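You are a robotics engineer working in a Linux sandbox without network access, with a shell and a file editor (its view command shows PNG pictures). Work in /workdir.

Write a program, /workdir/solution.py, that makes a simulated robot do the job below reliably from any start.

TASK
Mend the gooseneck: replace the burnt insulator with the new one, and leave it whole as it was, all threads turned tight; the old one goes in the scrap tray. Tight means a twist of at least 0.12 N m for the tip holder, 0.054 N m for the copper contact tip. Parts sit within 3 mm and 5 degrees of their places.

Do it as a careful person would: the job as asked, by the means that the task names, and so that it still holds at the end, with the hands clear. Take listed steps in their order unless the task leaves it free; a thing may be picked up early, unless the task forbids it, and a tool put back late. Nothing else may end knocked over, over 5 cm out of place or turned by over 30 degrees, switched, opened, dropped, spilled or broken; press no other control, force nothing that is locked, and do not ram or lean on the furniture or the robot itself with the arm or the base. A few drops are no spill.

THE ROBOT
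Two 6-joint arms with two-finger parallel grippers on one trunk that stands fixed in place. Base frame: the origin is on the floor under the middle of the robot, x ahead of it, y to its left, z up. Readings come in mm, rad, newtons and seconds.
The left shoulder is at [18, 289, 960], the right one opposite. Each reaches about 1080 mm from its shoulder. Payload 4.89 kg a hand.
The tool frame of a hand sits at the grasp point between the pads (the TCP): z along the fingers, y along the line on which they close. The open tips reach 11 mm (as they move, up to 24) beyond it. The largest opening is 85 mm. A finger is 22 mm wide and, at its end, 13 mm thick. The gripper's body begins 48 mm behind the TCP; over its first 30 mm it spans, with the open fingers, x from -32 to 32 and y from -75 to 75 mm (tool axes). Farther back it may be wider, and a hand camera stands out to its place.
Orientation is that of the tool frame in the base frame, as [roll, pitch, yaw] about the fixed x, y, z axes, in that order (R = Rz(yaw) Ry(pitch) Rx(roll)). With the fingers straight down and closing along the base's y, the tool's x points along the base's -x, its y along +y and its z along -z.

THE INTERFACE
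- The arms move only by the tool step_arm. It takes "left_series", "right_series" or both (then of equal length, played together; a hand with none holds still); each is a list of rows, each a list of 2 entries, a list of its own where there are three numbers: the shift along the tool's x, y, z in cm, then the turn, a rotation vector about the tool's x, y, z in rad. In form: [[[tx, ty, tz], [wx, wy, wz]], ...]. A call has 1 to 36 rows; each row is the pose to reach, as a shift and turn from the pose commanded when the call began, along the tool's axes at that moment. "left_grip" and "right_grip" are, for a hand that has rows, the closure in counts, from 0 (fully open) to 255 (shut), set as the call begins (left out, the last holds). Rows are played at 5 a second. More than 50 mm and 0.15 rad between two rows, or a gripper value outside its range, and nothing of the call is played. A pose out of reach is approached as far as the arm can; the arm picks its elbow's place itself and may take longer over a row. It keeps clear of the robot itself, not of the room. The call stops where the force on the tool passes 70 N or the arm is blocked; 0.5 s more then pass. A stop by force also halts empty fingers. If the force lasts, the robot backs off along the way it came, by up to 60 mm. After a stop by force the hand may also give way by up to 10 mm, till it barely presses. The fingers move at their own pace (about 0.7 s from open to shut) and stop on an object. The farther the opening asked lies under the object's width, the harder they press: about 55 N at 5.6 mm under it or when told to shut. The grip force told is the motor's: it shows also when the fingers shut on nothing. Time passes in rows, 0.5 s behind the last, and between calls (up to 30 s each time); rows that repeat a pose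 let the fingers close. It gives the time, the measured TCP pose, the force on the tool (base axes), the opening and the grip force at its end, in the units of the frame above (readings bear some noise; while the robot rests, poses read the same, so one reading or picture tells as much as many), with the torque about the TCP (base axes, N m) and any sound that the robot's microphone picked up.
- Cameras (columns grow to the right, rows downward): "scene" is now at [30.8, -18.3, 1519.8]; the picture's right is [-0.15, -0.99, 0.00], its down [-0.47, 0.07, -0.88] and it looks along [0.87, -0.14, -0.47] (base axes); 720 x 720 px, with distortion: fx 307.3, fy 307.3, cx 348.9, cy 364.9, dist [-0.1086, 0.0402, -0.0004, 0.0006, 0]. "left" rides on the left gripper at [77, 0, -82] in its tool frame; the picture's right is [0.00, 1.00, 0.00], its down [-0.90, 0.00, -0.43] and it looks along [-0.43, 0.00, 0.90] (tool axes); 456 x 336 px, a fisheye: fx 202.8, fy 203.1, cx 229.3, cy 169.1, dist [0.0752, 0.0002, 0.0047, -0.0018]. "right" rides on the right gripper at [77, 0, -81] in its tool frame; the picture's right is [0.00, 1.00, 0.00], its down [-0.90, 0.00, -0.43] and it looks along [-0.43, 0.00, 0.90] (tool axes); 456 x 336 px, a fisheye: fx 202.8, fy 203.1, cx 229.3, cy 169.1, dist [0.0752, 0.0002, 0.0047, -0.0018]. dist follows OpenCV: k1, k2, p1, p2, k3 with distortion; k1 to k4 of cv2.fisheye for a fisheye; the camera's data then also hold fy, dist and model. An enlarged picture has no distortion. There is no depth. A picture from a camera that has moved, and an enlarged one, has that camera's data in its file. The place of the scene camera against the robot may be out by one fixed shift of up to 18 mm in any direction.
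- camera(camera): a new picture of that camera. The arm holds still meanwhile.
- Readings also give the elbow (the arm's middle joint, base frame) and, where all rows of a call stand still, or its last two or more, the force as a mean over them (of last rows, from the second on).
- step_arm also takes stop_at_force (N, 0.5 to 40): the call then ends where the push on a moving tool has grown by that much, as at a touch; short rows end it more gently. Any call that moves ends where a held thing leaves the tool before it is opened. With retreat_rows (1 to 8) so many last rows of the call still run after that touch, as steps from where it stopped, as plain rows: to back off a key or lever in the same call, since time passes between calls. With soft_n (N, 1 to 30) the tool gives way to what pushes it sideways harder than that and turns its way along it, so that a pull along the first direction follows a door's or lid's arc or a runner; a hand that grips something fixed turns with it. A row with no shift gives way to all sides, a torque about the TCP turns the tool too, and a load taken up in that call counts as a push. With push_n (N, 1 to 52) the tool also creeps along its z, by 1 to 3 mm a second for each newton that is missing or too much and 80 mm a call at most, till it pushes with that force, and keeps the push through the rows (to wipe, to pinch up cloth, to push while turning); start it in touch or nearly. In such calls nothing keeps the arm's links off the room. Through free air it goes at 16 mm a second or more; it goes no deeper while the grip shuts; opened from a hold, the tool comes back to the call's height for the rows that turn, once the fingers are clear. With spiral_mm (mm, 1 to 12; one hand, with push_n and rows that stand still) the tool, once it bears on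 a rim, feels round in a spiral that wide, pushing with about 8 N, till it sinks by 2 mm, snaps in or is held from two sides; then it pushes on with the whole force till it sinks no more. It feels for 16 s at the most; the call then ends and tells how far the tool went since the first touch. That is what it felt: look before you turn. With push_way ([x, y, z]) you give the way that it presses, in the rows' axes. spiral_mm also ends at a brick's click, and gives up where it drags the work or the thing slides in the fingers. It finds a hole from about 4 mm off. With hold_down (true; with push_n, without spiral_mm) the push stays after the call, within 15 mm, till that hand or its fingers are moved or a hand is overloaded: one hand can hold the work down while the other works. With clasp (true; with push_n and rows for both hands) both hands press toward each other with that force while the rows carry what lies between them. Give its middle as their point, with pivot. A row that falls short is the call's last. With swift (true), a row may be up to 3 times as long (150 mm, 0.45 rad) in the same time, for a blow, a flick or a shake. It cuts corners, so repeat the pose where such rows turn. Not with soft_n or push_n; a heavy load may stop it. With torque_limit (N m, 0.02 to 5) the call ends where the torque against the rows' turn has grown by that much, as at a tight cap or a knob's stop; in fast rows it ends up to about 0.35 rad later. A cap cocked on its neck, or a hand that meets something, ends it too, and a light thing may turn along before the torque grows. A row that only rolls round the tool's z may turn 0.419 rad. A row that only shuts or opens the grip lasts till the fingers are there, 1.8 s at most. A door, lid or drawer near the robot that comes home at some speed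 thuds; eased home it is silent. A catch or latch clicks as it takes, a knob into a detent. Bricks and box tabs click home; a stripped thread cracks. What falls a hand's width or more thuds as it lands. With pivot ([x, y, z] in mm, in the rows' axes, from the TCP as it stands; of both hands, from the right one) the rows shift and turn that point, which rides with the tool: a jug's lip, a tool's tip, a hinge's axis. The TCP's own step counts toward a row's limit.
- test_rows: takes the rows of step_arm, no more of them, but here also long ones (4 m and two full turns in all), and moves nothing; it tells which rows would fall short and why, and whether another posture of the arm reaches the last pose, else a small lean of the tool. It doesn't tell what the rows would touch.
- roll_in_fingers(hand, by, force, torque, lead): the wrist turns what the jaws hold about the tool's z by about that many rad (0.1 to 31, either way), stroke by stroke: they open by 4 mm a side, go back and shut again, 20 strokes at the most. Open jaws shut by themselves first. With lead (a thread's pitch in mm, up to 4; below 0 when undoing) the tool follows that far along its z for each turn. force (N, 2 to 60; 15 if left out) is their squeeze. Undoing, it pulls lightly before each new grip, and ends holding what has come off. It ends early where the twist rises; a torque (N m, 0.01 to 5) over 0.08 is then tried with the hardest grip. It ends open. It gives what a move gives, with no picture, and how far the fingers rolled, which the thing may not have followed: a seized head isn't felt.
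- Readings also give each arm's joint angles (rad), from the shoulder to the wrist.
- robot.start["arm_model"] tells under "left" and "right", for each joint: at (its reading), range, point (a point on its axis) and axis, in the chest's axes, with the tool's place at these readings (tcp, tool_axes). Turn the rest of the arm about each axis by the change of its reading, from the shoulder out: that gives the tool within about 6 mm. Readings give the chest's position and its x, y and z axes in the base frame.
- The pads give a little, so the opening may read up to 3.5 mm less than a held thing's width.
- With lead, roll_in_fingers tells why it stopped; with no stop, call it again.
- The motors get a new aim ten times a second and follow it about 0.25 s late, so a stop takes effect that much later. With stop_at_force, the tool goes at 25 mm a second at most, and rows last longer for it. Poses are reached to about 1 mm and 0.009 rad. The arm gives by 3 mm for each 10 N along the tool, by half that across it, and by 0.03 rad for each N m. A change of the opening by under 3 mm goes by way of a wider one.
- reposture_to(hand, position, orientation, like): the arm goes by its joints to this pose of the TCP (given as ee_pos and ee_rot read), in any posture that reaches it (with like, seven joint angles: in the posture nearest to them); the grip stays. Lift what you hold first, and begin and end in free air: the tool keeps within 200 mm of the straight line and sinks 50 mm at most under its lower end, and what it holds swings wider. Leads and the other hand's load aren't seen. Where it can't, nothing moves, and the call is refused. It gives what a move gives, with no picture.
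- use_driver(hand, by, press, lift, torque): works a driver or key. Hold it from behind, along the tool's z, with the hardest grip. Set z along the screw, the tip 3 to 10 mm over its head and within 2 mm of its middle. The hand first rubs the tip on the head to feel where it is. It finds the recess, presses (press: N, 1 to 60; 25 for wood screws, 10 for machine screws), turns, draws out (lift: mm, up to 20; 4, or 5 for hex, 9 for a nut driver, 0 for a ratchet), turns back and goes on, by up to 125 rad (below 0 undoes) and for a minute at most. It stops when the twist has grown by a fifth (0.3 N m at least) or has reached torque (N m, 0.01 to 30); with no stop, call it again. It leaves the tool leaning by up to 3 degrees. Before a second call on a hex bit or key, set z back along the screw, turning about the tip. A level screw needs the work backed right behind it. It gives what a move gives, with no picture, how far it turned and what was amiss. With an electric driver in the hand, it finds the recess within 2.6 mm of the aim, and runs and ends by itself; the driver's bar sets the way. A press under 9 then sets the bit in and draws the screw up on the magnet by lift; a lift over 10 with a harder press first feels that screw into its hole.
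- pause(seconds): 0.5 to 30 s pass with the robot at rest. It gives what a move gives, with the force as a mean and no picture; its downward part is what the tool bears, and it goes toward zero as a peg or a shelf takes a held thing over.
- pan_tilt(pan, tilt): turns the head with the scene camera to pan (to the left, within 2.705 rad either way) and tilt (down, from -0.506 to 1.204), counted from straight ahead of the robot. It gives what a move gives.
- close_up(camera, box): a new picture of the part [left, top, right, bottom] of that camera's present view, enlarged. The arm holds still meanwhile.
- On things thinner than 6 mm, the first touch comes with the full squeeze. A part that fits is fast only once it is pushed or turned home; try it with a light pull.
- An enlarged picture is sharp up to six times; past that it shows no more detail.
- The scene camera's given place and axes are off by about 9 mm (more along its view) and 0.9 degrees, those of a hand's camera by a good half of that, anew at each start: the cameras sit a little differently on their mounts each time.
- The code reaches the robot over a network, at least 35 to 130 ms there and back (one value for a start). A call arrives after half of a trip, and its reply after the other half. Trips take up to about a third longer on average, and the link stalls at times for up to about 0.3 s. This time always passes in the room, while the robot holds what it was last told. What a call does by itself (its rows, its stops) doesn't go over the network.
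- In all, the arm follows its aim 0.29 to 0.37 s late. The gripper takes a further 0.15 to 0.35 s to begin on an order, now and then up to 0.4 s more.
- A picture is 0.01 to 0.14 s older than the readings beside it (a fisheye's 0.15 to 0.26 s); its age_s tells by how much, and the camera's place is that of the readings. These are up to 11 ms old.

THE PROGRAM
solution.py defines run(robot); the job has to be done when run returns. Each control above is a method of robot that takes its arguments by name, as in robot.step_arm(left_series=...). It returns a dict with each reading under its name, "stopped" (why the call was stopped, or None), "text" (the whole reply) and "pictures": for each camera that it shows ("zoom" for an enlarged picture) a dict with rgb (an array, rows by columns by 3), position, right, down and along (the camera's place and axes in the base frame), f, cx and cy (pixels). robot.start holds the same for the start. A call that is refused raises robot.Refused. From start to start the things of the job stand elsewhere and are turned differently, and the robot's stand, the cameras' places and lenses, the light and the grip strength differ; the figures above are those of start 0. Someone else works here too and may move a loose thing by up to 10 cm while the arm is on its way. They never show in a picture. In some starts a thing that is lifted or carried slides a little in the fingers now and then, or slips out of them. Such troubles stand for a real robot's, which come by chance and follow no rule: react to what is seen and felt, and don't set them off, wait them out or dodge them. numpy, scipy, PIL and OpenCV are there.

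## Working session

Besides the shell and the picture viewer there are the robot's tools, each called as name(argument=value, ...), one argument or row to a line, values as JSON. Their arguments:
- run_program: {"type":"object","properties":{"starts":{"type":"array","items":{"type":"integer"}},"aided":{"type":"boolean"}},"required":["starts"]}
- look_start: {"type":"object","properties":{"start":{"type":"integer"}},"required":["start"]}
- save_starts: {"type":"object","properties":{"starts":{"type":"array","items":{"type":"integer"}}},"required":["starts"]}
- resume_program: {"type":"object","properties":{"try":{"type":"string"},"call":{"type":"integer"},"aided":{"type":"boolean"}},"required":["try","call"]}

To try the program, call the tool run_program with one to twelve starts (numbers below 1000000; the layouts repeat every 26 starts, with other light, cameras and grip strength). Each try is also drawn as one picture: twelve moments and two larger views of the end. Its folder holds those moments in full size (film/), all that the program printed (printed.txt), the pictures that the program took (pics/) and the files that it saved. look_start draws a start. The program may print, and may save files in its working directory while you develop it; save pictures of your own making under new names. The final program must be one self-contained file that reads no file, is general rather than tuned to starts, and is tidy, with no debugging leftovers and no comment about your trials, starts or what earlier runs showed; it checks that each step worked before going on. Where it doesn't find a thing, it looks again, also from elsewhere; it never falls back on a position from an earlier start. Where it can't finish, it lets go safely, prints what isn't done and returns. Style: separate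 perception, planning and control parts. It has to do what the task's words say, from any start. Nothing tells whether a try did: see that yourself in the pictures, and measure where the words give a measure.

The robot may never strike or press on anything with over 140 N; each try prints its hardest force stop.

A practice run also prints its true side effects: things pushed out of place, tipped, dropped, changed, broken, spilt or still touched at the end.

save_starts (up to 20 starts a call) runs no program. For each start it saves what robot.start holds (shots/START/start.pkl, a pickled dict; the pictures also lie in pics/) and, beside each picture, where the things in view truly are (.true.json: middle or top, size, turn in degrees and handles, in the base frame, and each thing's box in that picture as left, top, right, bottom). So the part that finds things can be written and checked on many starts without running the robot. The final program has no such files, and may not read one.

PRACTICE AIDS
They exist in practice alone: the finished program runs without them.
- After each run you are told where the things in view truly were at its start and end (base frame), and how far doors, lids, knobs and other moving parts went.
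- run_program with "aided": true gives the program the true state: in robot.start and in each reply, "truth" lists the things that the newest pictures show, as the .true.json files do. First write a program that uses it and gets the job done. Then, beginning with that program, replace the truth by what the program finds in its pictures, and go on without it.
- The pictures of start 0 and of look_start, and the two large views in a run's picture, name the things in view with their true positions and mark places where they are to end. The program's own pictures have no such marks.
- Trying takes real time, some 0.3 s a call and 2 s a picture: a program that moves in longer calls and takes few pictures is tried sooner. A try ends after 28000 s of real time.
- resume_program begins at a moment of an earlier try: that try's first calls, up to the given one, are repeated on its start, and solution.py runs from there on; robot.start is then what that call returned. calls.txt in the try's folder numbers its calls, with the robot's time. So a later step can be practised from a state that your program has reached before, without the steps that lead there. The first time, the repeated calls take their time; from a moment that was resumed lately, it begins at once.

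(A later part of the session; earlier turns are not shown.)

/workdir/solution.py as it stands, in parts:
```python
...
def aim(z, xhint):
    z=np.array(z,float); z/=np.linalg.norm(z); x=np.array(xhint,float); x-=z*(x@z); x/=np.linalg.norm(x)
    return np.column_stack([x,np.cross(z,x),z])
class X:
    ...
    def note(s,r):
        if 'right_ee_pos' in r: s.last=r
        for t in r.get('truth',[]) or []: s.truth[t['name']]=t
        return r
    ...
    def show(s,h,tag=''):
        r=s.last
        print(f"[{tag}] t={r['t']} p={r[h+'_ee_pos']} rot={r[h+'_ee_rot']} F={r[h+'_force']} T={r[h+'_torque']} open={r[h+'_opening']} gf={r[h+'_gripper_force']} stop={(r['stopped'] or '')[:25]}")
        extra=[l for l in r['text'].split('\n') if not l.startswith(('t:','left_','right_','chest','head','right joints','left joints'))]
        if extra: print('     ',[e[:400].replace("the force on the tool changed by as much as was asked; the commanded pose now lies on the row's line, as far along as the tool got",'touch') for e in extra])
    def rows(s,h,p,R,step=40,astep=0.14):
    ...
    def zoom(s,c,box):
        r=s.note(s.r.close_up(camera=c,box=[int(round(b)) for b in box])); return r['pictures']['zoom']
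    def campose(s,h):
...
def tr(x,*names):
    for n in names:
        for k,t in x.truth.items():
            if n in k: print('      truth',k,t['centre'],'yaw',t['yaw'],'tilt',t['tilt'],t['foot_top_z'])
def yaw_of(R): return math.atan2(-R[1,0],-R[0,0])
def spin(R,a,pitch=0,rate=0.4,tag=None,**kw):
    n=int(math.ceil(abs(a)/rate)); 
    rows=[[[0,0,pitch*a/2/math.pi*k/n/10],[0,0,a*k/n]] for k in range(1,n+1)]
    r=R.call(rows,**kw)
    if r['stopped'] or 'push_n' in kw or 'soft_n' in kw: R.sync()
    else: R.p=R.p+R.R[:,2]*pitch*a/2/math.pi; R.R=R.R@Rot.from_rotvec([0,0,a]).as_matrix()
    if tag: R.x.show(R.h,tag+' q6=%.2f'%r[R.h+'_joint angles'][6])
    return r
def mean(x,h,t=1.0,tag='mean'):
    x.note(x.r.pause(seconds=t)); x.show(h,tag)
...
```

```bash
cd /workdir; for d in $(ls -d runs/* | tail -3); do echo $d $(stat -c '%y' $d/printed.txt | cut -c12-19) $(stat -c '%w' $d | cut -c12-19) $(tail -1 $d/calls.txt); grep -v "touch'\]" $d/printed.txt | cut -c1-260; done
```

```text
runs/012_start1 07:56:16 07:50:38 163 269.9 s step_arm
[None] t=21.6 p=[690.5, -309.5, 798.3] rot=[3.142, 0.002, 3.141] F=[-0.3, 0.4, -0.4] T=[0.02, 0.0, 0.03] open=27.3 gf=42.7 stop=stopped in row 8 (right h
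noise [0.03, -0.03, 0.0, 0.02, 0.02, 0.01] [0.0, -0.01, 0.02, 0.01, -0.01, -0.02]
tip break step -0.025 [-0.06, -0.09, -0.12, -0.11, -0.08, -0.09, -0.05, -0.07] F [2.8, -5.0, -0.4] open 12.4
[pull] t=120.1 p=[789.8, -190.2, 957.6] rot=[3.142, 0.0, -0.522] F=[1.0, -0.9, -8.3] T=[-0.03, 0.04, 0.01] open=12.5 gf=27.1 stop=
[pull] t=136.5 p=[789.8, -190.0, 963.3] rot=[-3.14, -0.002, -0.527] F=[-0.1, 0.2, 0.5] T=[-0.03, -0.01, 0.02] open=12.2 gf=27.6 stop=
      truth copper contact tip [789.0, -189.0, 957.0] yaw -30.0 tilt 0 [939.0, 976.0]
[touch] t=149.9 p=[790.2, -190.3, 959.6] rot=[-3.14, 0.0, -0.527] F=[0.5, -0.8, 0.2] T=[0.02, 0.01, 0.02] open=12.2 gf=27.5 stop=stopped in row 15 (right 
      truth copper contact tip [790.0, -190.0, 945.0] yaw -30.0 tilt 0 [926.0, 963.0]
[in push q6=2.75] t=160.2 p=[789.9, -190.3, 958.3] rot=[-3.14, -0.002, 0.522] F=[0.3, 2.8, 3.0] T=[0.03, 0.02, 0.02] open=12.2 gf=27.7 stop=
[in push q6=2.75] t=176.0 p=[789.3, -190.4, 956.0] rot=[3.14, 0.003, 0.524] F=[-0.5, -2.2, 3.2] T=[0.02, -0.04, 0.01] open=12.6 gf=27.0 stop=
[in push q6=2.75] t=193.2 p=[790.1, -190.3, 953.7] rot=[-3.14, -0.002, 0.526] F=[0.3, 0.8, 3.0] T=[-0.03, -0.02, 0.05] open=12.4 gf=28.1 stop=
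[in push q6=2.03] t=208.6 p=[789.9, -190.5, 951.7] rot=[-3.141, 0.0, 1.235] F=[-0.3, -0.6, 0.6] T=[-0.03, 0.0, -0.03] open=12.4 gf=28.3 stop=stopped in row 25 (right 
      ['stopped in row 25 (right hand): the torque grew by the amount asked; the commanded pose is now the measured one']
      truth copper contact tip [790.0, -190.0, 941.0] yaw -109.0 tilt 0 [922.0, 959.0]
tip tighten step 0.03 [0.01, -0.01, 0.0, 0.01, 0.02, 0.03, 0.01, -0.02, 0.02, 0.03, 0.03, -0.02, 0.05, 0.01, -0.01, 0.04, 0.0, 0.04, 0.01, 0.04, 0.04, 0.04, 0.01, 0.0, 0.05] F [-4.0, -1.0, 0.2] open 12.4
      truth copper contact tip [790.0, -190.0, 941.0] yaw -151.0 tilt 0 [922.0, 959.0]
tip loosen step -0.03 [-0.03, -0.02, 0.0, 0.01, -0.01, 0.01, 0.0, -0.02, -0.01, -0.01, -0.02, 0.0, -0.03, -0.04, 0.01] F [0.3, 2.8, 0.5] open 12.4
runs/012_start2 07:55:43 07:50:37 144 235.9 s step_arm
[None] t=29.7 p=[689.8, -159.4, 798.3] rot=[-3.14, 0.0, 3.14] F=[0.2, 0.5, -2.4] T=[-0.01, 0.01, 0.02] open=27.2 gf=34.6 stop=stopped in row 7 (right h
noise [-0.01, 0.0, 0.01, -0.01, 0.01, -0.02] [0.01, 0.0, 0.01, 0.02, -0.02, 0.03]
tip break step -0.025 [-0.03, -0.1, -0.09, -0.09, -0.13, -0.07, -0.06, -0.06] F [3.4, 3.5, 2.2] open 12.2
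[pull] t=117.6 p=[790.7, -40.5, 955.1] rot=[3.138, -0.002, -0.518] F=[-0.4, -2.4, -5.2] T=[0.03, -0.07, 0.0] open=12.3 gf=28.3 stop=
[pull] t=135.7 p=[790.5, -40.1, 957.3] rot=[3.141, 0.004, -0.524] F=[-0.1, 0.3, 0.0] T=[0.01, 0.01, 0.0] open=12.3 gf=28.7 stop=
      truth copper contact tip [790.0, -39.0, 957.0] yaw -30.0 tilt 0 [939.0, 976.0]
[touch] t=143.0 p=[790.5, -40.5, 955.4] rot=[3.141, 0.004, -0.524] F=[0.2, 1.0, 0.0] T=[-0.02, -0.01, 0.01] open=12.3 gf=28.8 stop=stopped in row 15 (right 
      truth copper contact tip [790.0, -40.0, 945.0] yaw -30.0 tilt 0 [926.0, 963.0]
[in push q6=2.93] t=153.1 p=[790.1, -40.1, 954.4] rot=[-3.141, 0.0, 0.524] F=[-0.7, 0.2, 2.1] T=[-0.03, 0.01, 0.03] open=12.6 gf=28.3 stop=
[in q6=1.59] t=173.5 p=[789.8, -39.6, 951.8] rot=[-3.14, 0.002, 1.869] F=[-0.1, -0.5, 0.5] T=[-0.02, 0.06, -0.04] open=12.3 gf=27.4 stop=stopped in row 21 (right 
      ['stopped in row 21 (right hand): the torque grew by the amount asked; the commanded pose is now the measured one']
      truth copper contact tip [790.0, -40.0, 943.0] yaw 167.0 tilt 0 [924.0, 961.0]
tip tighten step 0.03 [0.04, 0.0, 0.04, 0.02, 0.04, 0.0, 0.02, 0.01, 0.0, 0.03, 0.01, 0.01, 0.03, 0.02, 0.04, 0.02, 0.0, 0.02, 0.0, 0.05, 0.02, 0.02, 0.03, 0.05, 0.04] F [4.0, 0.8, 0.2] open 12.3
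      truth copper contact tip [790.0, -40.0, 943.0] yaw 124.0 tilt 0 [924.0, 961.0]
tip loosen step -0.03 [0.0, 0.0, -0.03, -0.05, -0.05, 0.01, -0.02, -0.01, -0.02, -0.04, 0.02, -0.02, -0.01, -0.01, -0.01] F [-1.0, 0.3, -0.4] open 12.3
runs/012_start4 07:55:58 07:50:38 161 282.9 s step_arm
[None] t=21.9 p=[690.3, -210.2, 797.1] rot=[-3.141, 0.0, -3.142] F=[0.4, 0.0, -1.7] T=[0.04, 0.0, 0.02] open=27.1 gf=43.0 stop=stopped in row 9 (right h
noise [-0.01, 0.01, 0.07, 0.01, -0.02, -0.02] [0.0, -0.02, 0.03, 0.02, -0.02, 0.0]
tip break step -0.025 [-0.08, -0.09, -0.1, -0.1, -0.09, -0.1, -0.07, -0.09] F [0.4, -2.6, 3.2] open 12.6
[pull] t=120.6 p=[789.5, -89.9, 958.8] rot=[-3.14, 0.002, -0.524] F=[0.7, 0.8, -10.6] T=[-0.03, 0.02, 0.02] open=12.2 gf=28.4 stop=
[pull] t=136.2 p=[790.0, -89.3, 962.2] rot=[3.14, -0.002, -0.529] F=[-0.4, 0.7, -1.6] T=[0.01, 0.05, -0.01] open=12.5 gf=28.4 stop=
      truth copper contact tip [790.0, -90.0, 958.0] yaw -30.0 tilt 0 [940.0, 977.0]
[touch] t=142.5 p=[789.4, -89.4, 959.5] rot=[3.14, -0.002, -0.529] F=[-0.7, -0.1, 0.2] T=[-0.05, 0.03, 0.0] open=12.5 gf=27.3 stop=stopped in row 16 (right 
      truth copper contact tip [790.0, -90.0, 945.0] yaw -30.0 tilt 0 [926.0, 963.0]
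[in push q6=2.88] t=153.4 p=[789.1, -90.4, 958.4] rot=[3.14, -0.004, 0.52] F=[-0.3, -2.3, 4.6] T=[-0.05, 0.0, -0.01] open=12.5 gf=27.9 stop=
[in q6=2.88] t=171.1 p=[790.2, -89.7, 955.3] rot=[-3.14, 0.005, 0.52] F=[-4.2, -4.8, 0.0] T=[-0.03, 0.03, 0.04] open=12.5 gf=28.0 stop=
[in q6=2.88] t=190.1 p=[789.6, -90.1, 955.6] rot=[3.141, -0.005, 0.522] F=[2.6, 0.6, 2.0] T=[0.01, -0.07, -0.01] open=12.3 gf=27.7 stop=
[in q6=2.87] t=206.2 p=[790.3, -90.0, 954.0] rot=[-3.14, 0.0, 0.527] F=[1.3, -0.5, 0.3] T=[-0.03, -0.01, 0.0] open=12.4 gf=27.8 stop=
[in q6=1.64] t=221.3 p=[789.9, -89.6, 953.0] rot=[3.141, -0.002, 1.756] F=[-0.2, 0.5, 0.5] T=[0.01, -0.03, -0.02] open=12.6 gf=27.7 stop=stopped in row 23 (right 
      ['stopped in row 23 (right hand): the torque grew by the amount asked; the commanded pose is now the measured one']
      truth copper contact tip [790.0, -90.0, 940.0] yaw -19.0 tilt 0 [921.0, 958.0]
tip tighten step 0.03 [0.11, 0.07, 0.04, 0.07, 0.11, 0.08, 0.07, 0.07, 0.21, 0.24, 0.25, 0.22, 0.25, 0.27, 0.23, 0.23, 0.25, 0.23, 0.21, 0.15, 0.21, 0.15, 0.16, 0.12, 0.17] F [0.5, 0.4, -0.7] open 14.2
      truth copper contact tip [790.0, -90.0, 940.0] yaw -32.0 tilt 0 [921.0, 958.0]
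tip loosen step -0.03 [-0.1, -0.11, -0.1, -0.08, -0.08, -0.08, -0.09, -0.04, -0.08, 0.01, 0.01, -0.03, -0.06, -0.02, -0.09] F [2.8, -0.9, 0.5] open 14.2
```

```bash
cd /workdir/dev; cat > g1.py <<'EOF'
import math, json
import numpy as np, cv2
from scipy.spatial.transform import Rotation
np.set_printoptions(precision=1, suppress=True, linewidth=150)
UP=np.array([0,0,1.])
class Trouble(Exception): pass
def attitude(yaw,lean=0.0):
    return Rotation.from_euler('yz',[-lean,yaw]).as_matrix()@np.diag([-1.,1,-1])
def at(xy,z): return np.array([xy[0],xy[1],z],float)
class Link:
    def __init__(s,robot):
        s.robot=robot; s.state=robot.start; s.truth={}; s.log=[]; s.n=0; s.note(robot.start)
    def note(s,r):
        for t in r.get('truth',[]) or []: s.truth[t['name']]=t
    def call(s,name,**kw):
        r=getattr(s.robot,name)(**kw); s.n+=1
        if 'right_ee_pos' in r: s.state=r
        s.note(r)
        for l in r['text'].split('\n'):
            if l.startswith('heard'): print('   t',s.state['t'],l)
        return r
class Arm:
    def __init__(s,link,side):
        s.link=link; s.side=side; s.yaw=0.0; s.lean=0.0; s.resync()
    def read(s,k): return s.link.state[f'{s.side}_{k}']
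    @property
    def position(s): return np.array(s.read('ee_pos'),float)
    @property
    def rotation(s): return Rotation.from_euler('xyz',s.read('ee_rot')).as_matrix()
    def resync(s):
        s.aim=s.position; s.aim_R=R=s.rotation
        yaw=math.atan2(-R[0,1],R[1,1]); s.yaw+=(yaw-s.yaw+math.pi)%(2*math.pi)-math.pi
    def play(s,rows,**o):
        if 'grip' in o: o[s.side+'_grip']=int(np.clip(round((85.2-o.pop('grip'))*3),0,255))
        return s.link.call('step_arm',**{s.side+'_series':[[[float(v)/10 for v in d],[float(v) for v in w]] for d,w in rows]},**o)
    def move(s,p,yaw=None,lean=None,pace=40,ease=True,**o):
        p=np.array(p,float); yaw=s.yaw if yaw is None else yaw; lean=s.lean if lean is None else lean
        while True:
            d=p-s.aim; L=max(np.linalg.norm(d),1e-6); A=math.hypot(yaw-s.yaw,lean-s.lean)
            big=min(pace/L,0.13/max(A,1e-6),1); f=[1.0]; sm=min(big,3/L) if ease else big
            while f[-1]-sm>1e-6: f.append(f[-1]-sm); sm=min(big,sm*2.2)
            f=f[::-1]; part=len(f)>22 and A>2.8 or len(f)>36; f=f[:22 if A>2.8 else 36]
            Rs=[attitude(s.yaw+k*(yaw-s.yaw),s.lean+k*(lean-s.lean)) for k in f]
            r=s.play([(s.aim_R.T@d*k,Rotation.from_matrix(s.aim_R.T@R).as_rotvec()) for k,R in zip(f,Rs)],**o); o.pop('grip',None)
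            s.aim=s.aim+d*f[-1]; s.aim_R=Rs[-1]; s.yaw+=f[-1]*(yaw-s.yaw); s.lean+=f[-1]*(lean-s.lean)
            if r['stopped'] or 'soft_n' in o:
                s.resync()
                if r['stopped'] and 'as much as was asked' not in r['stopped']: raise Trouble(r['stopped'])
                if r['stopped']: return True
            if not part: return False
    def settle(s,p,tol=0.6):
        for k in range(4):
            e=s.position-p
            if abs(e[:2]).max()<tol and abs(e[2])<0.9: break
            s.move(s.aim-e*(1 if k==0 else 0.7),ease=False)
    def width(s,w): s.play([((0,0,0),(0,0,0))],grip=w)
    def roll(s,a,pitch=0,rate=0.41,wait=0,**o):
        n=int(math.ceil(abs(a)/rate)); dz=pitch*a/2/math.pi
        r=s.play([((0,0,0),(0,0,0))]*wait+[((0,0,dz*k/n),(0,0,a*k/n)) for k in range(1,n+1)],**o)
        if r['stopped']:
            q=s.read('joint angles'); s.yaw=q[0]-q[6]; s.resync()
        else:
            s.aim=s.aim+s.aim_R[:,2]*dz; s.aim_R=s.aim_R@Rotation.from_rotvec([0,0,a]).as_matrix(); s.yaw-=a
            if 'push_n' in o: s.aim=s.position
        return r
    def press(s,force,spiral=3):
        r=s.play([((0,0,0),(0,0,0))]*3,push_n=force,spiral_mm=spiral,push_way=[float(v) for v in s.aim_R.T@-UP]); s.resync(); return r
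    def torque(s,n=4):
        return np.mean([s.link.call('pause',seconds=0.5)[s.side+'_torque'][2] for _ in range(n)])
    def proj(s,P):
        R=s.rotation; c=s.position+R@np.array([77,0,-81.5]); M=R@np.array([[0,1,0],[-0.9028,0,-0.43],[-0.43,0,0.9028]]).T
        v=M.T@(np.array(P,float)-c); r=math.hypot(v[0],v[1])+1e-9; th=math.atan2(r,v[2]); td=th*(1+0.075*th*th)
        return np.array([229+203*td*v[0]/r,169+203*td*v[1]/r])
    def shot(s,tag,P=None,half=40):
        if P is None: r=s.link.call('camera',camera=s.side)
        else:
            u=np.clip(s.proj(P),half,[456-half,336-half]); r=s.link.call('close_up',camera=s.side,box=[int(round(v)) for v in (u[0]-half,u[1]-half,u[0]+half,u[1]+half)])
        s.link.log.append(dict(tag=tag,side=s.side,t=s.link.state['t'],p=s.read('ee_pos'),rot=s.read('ee_rot'),opening=s.read('opening'),truth=r.get('truth')))
    def show(s,tag): print(f"{tag}: t={s.link.state['t']} p={s.position} yaw={s.yaw:.2f} F={s.read('force')} open={s.read('opening')} gf={s.read('gripper_force')}")
STROKE=5*math.pi/3
class Job:
    def __init__(s,robot):
        s.k=Link(robot); s.R=Arm(s.k,'right'); s.L=Arm(s.k,'left'); s.N=s.T('nozzle')[:2]; s.spots=[]
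    def thing(s,name): return [t for k,t in s.k.truth.items() if name in k][0]
    def T(s,name): return np.array(s.thing(name)['centre'],float)
    def travel(s,A,p,yaw=0.0,lean=0.0,hi=965,**o):
        hi=max(hi,p[2])
        if A.aim[2]<hi-1: A.move(at(A.aim,hi),ease=False)
        A.move(at(p,hi),yaw,lean,ease=hi==p[2],**o)
        if hi>p[2]: A.move(p)
    def inhand(s,A,name,tag):
        A.shot(f'hand {name} {tag}',A.position+A.rotation@[0,0,12],45 if name!='nozzle' else 70)
        t=s.thing(name); d=A.rotation.T@(np.array(t['centre'])-A.position)
        if tag=='0': s.ref=d; s.tilt=t['tilt']
        elif np.abs(d-s.ref).max()>1.3 or abs(t['tilt']-s.tilt)>1:
            print('SLIDE',name,tag,'t',s.k.state['t'],s.ref,'->',d,'tilt',s.tilt,t['tilt'],'open',A.read('opening'),'at',t['centre'])
            if np.abs(d-s.ref).max()>25:
                A.shot('dropped'); s.k.call('camera',camera='scene'); s.k.log.append(dict(tag='scene')); raise Trouble('dropped')
    def spot(s,clear):
        busy=[(s.T('new')[:2],60)]+s.spots
        C=[s.N+[dx,dy] for dx in(-110,-40,30) for dy in range(-380,100,20) if dx==-110 or dy<-310]
        C=[c for c in C if all(np.linalg.norm(c-b)>max(clear,r) for b,r in busy)]
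        c=min(C,key=lambda c:np.linalg.norm(c-s.N-([0,-400] if clear>100 else 0))); s.spots.append((c,clear)); return c
    def put(s,A,name,P,z,w,hi=965,lean=0.0):
        s.travel(A,at(P,z+14),0,lean,hi); s.inhand(A,name,'put'); A.move(at(P,z-8),pace=2,ease=False,stop_at_force=3); 
        A.width(w+14); A.move(A.aim+UP*(50 if lean==0 else 70)); A.shot('placed '+name,s.T(name),45 if lean==0 else 70); t=s.thing(name)
        if t['tilt']>2 or np.linalg.norm(t['centre'][:2]-P)>3: print('BAD PUT',t,P)
    def take(s,A,name,w,dz,hi=965,lean=0.0):
        for k in range(3):
            P=s.T(name); z=s.thing(name)['foot_top_z'][0]+dz
            s.travel(A,at(P,z+50+20*(lean>0)),0,lean,hi if k==0 else 830,grip=w+18); A.shot('wide '+name); A.shot('hover '+name,P,45 if lean==0 else 70); Q=s.T(name)
            if np.linalg.norm(P-Q)<2.5: break
            print('MOVED',name,P,Q,'t',s.k.state['t'],s.thing(name))
        p=at(Q,z)
        if A.move(p,pace=8,stop_at_force=6): A.show('hit on way to '+name)
        A.settle(p); A.width(w-7); 
        if abs(A.read('opening')-w)>1.2: A.show('odd grip '+name); print(s.thing(name))
        s.inhand(A,name,'0')
    def off(s,name,w,z,lift,hi=965):
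        A=s.R; s.travel(A,at(s.N,hi),hi=hi,grip=w+12); A.shot('neck '+name,at(s.N,z-20),45); A.move(at(s.N,z),pace=15); A.settle(at(s.N,z)); A.width(w-7); s.inhand(A,name,'0')
        A.move(at(s.N,z+lift),pace=5,soft_n=2); s.inhand(A,name,'lifted')
    def fit(s,name,w,zrim,zseat,force=5,hi=965,lean=0.0,yaw=0.0):
        A=s.R; p=at(s.N,zrim+4); s.travel(A,p,yaw,lean,hi); A.settle(p); s.inhand(A,name,'fit'); t0=s.k.state['t']
        r=A.press(force); print(f'fit {name}: dz={A.position[2]-zseat:.1f} dxy={A.position[:2]-s.N} dt={s.k.state["t"]-t0:.0f}',r['stopped'][28:70] if r['stopped'] else None, s.thing(name)['centre'],s.thing(name)['tilt'])
    def undo(s,name,w,z,yaw0,hi):
        A=s.R; s.travel(A,at(s.N,hi),0,0,hi,grip=w+12); A.shot('neck '+name,at(s.N,z-20),45); A.roll(-yaw0); A.move(at(s.N,z),pace=15)
        for k in range(8):
            if k: A.roll(STROKE,wait=4,grip=w+10)
            A.settle(at(s.N,z),0.7); A.width(w-7)
            if k==0:
                A.roll(-0.06,rate=0.03); print('break',name,round(A.torque(),3),A.read('opening')); A.roll(0.06-STROKE,1.25)
            else: A.roll(-STROKE,1.25)
            z+=1.25*STROKE/2/math.pi
            if k<3: continue
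            if k==3: s.inhand(A,name,'0')
            z0=A.position[2]; p=A.aim.copy()
            if not A.move(p+UP*6,pace=1.5,ease=False,stop_at_force=5) and A.position[2]-z0>4: break
            A.move(p,ease=False)
        print('undone',name,k+1); A.move(A.aim+UP*6,pace=3); s.inhand(A,name,'lifted')
    def screw(s,name,w,limit):
        A=s.R; z=A.position[2]; total=0
        for k in range(8):
            if k: A.roll(-STROKE,wait=4,grip=w+10); A.settle(at(s.N,z),0.7); A.width(w-7)
            y0=A.yaw
            r=A.roll(STROKE,0,rate=0.3,push_n=3,torque_limit=limit) if k==0 else A.roll(STROKE,1.25,rate=0.3,torque_limit=limit)
            total+=y0-A.yaw; z-=1.25*(y0-A.yaw)/2/math.pi
            if r['stopped']: break
        out=[round(A.torque(3),2)]
        for j in range(4): A.roll(0.06,rate=0.03); out.append(round(A.torque(3),2))
        print('screwed',name,'total',round(total,1),[float(v) for v in out],'open',A.read('opening'),s.thing(name)['centre'],s.thing(name)['yaw'],'t',s.k.state['t']); A.width(w+10)
    def run(s):
        R,L,N=s.R,s.L,s.N; LEAN=0.35
        R.move(at(N+[-150,-120],1100)); R.shot('survey'); R.shot('survey',at(N+[0,-100],760),110)
        C=N+[-60,-50]
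        for yaw in(0,1.57,-1.57,-2.5,0):
            R.move(at(C,1005),yaw); R.shot('calib wide'); R.shot('calib',at(N,900),70)
        R.move(at(N+[-60,0],960),0,LEAN); R.shot('calib',at(N,900),90)
        R.move(at(N,1000),0,LEAN,grip=45); R.shot('neck nozzle',at(N,920),70); R.move(at(N,935),pace=15); R.settle(at(N,935)); R.width(20); s.inhand(R,'nozzle','0')
        R.move(at(N,1030),pace=6,soft_n=3); s.inhand(R,'nozzle','lifted'); R.show('pulled')
        s.put(R,'nozzle',s.spot(115),935-132,27,1030,LEAN)
        s.undo('copper',12,954,-2.618+math.pi/3*0,990)
        B=s.T('block')[:2]; s.travel(R,at(B,830),hi=975); R.shot('block',at(B,752),60); t=s.thing('block'); B=s.T('block')[:2]-22*np.array([math.cos(math.radians(t['yaw'])),math.sin(math.radians(t['yaw']))])
        s.put(R,'copper',B,779,12,830)
        s.off('diffuser',20,932,30); s.put(R,'diffuser',s.spot(60),766,20)
        s.undo('holder',17,921.5,-2.094,965); s.put(R,'holder',s.spot(60),766,17)
        s.off('sleeve',20,905.7,30,945); s.put(R,'sleeve',s.spot(60),766,20,945)
        s.off('green',20,897.3,38,945); s.put(R,'green',s.spot(60),766,20,945)
        s.off('burnt',27,883.5,52,945); s.put(R,'burnt',np.array([N[0]-110,20.]) if N[1]<-100 else N+[-110,110],766,27,945)
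        s.take(R,'new',27,25.5,945); s.fit('new',27,930,883.5,hi=945); R.width(40)
        s.take(R,'green',20,25.5,945); s.fit('green',20,930,897.5,hi=945); R.width(32)
        s.take(R,'sleeve',20,25.5,945); s.fit('sleeve',20,930,905.5,hi=945); R.width(32)
        s.take(R,'holder',17,25.5,945); s.fit('holder',17,930,927,3,945,yaw=2.7); s.screw('holder',17,0.2)
        s.take(R,'diffuser',20,25.5); s.fit('diffuser',20,954,931.5); R.width(32)
        s.take(R,'copper',12,33); s.fit('copper',12,961,959,3,970,yaw=2.7); s.screw('copper',12,0.12)
        s.take(R,'nozzle',27,63,990,LEAN); s.fit('nozzle',27,1023,935,20,1030,LEAN); R.width(45); R.move(at(N,1010)); R.shot('done',at(N,900),70)
        R.move(at(N+[-200,-250],1100),0,0)
        s.take(L,'burnt',27,25.5,1000); P=s.T('tray'); s.travel(L,at(P,830),0,0.0,hi=830); L.shot('tray'); s.put(L,'burnt',s.T('tray')[:2],770,27,830); L.move(L.aim+[-100,0,200])
def run(robot):
    j=Job(robot)
    try: j.run()
    except Trouble as e: print('TROUBLE',e)
    finally: json.dump(j.k.log,open('log.json','w'))
EOF
cp g1.py ../solution.py
```

```text
(no output)
```

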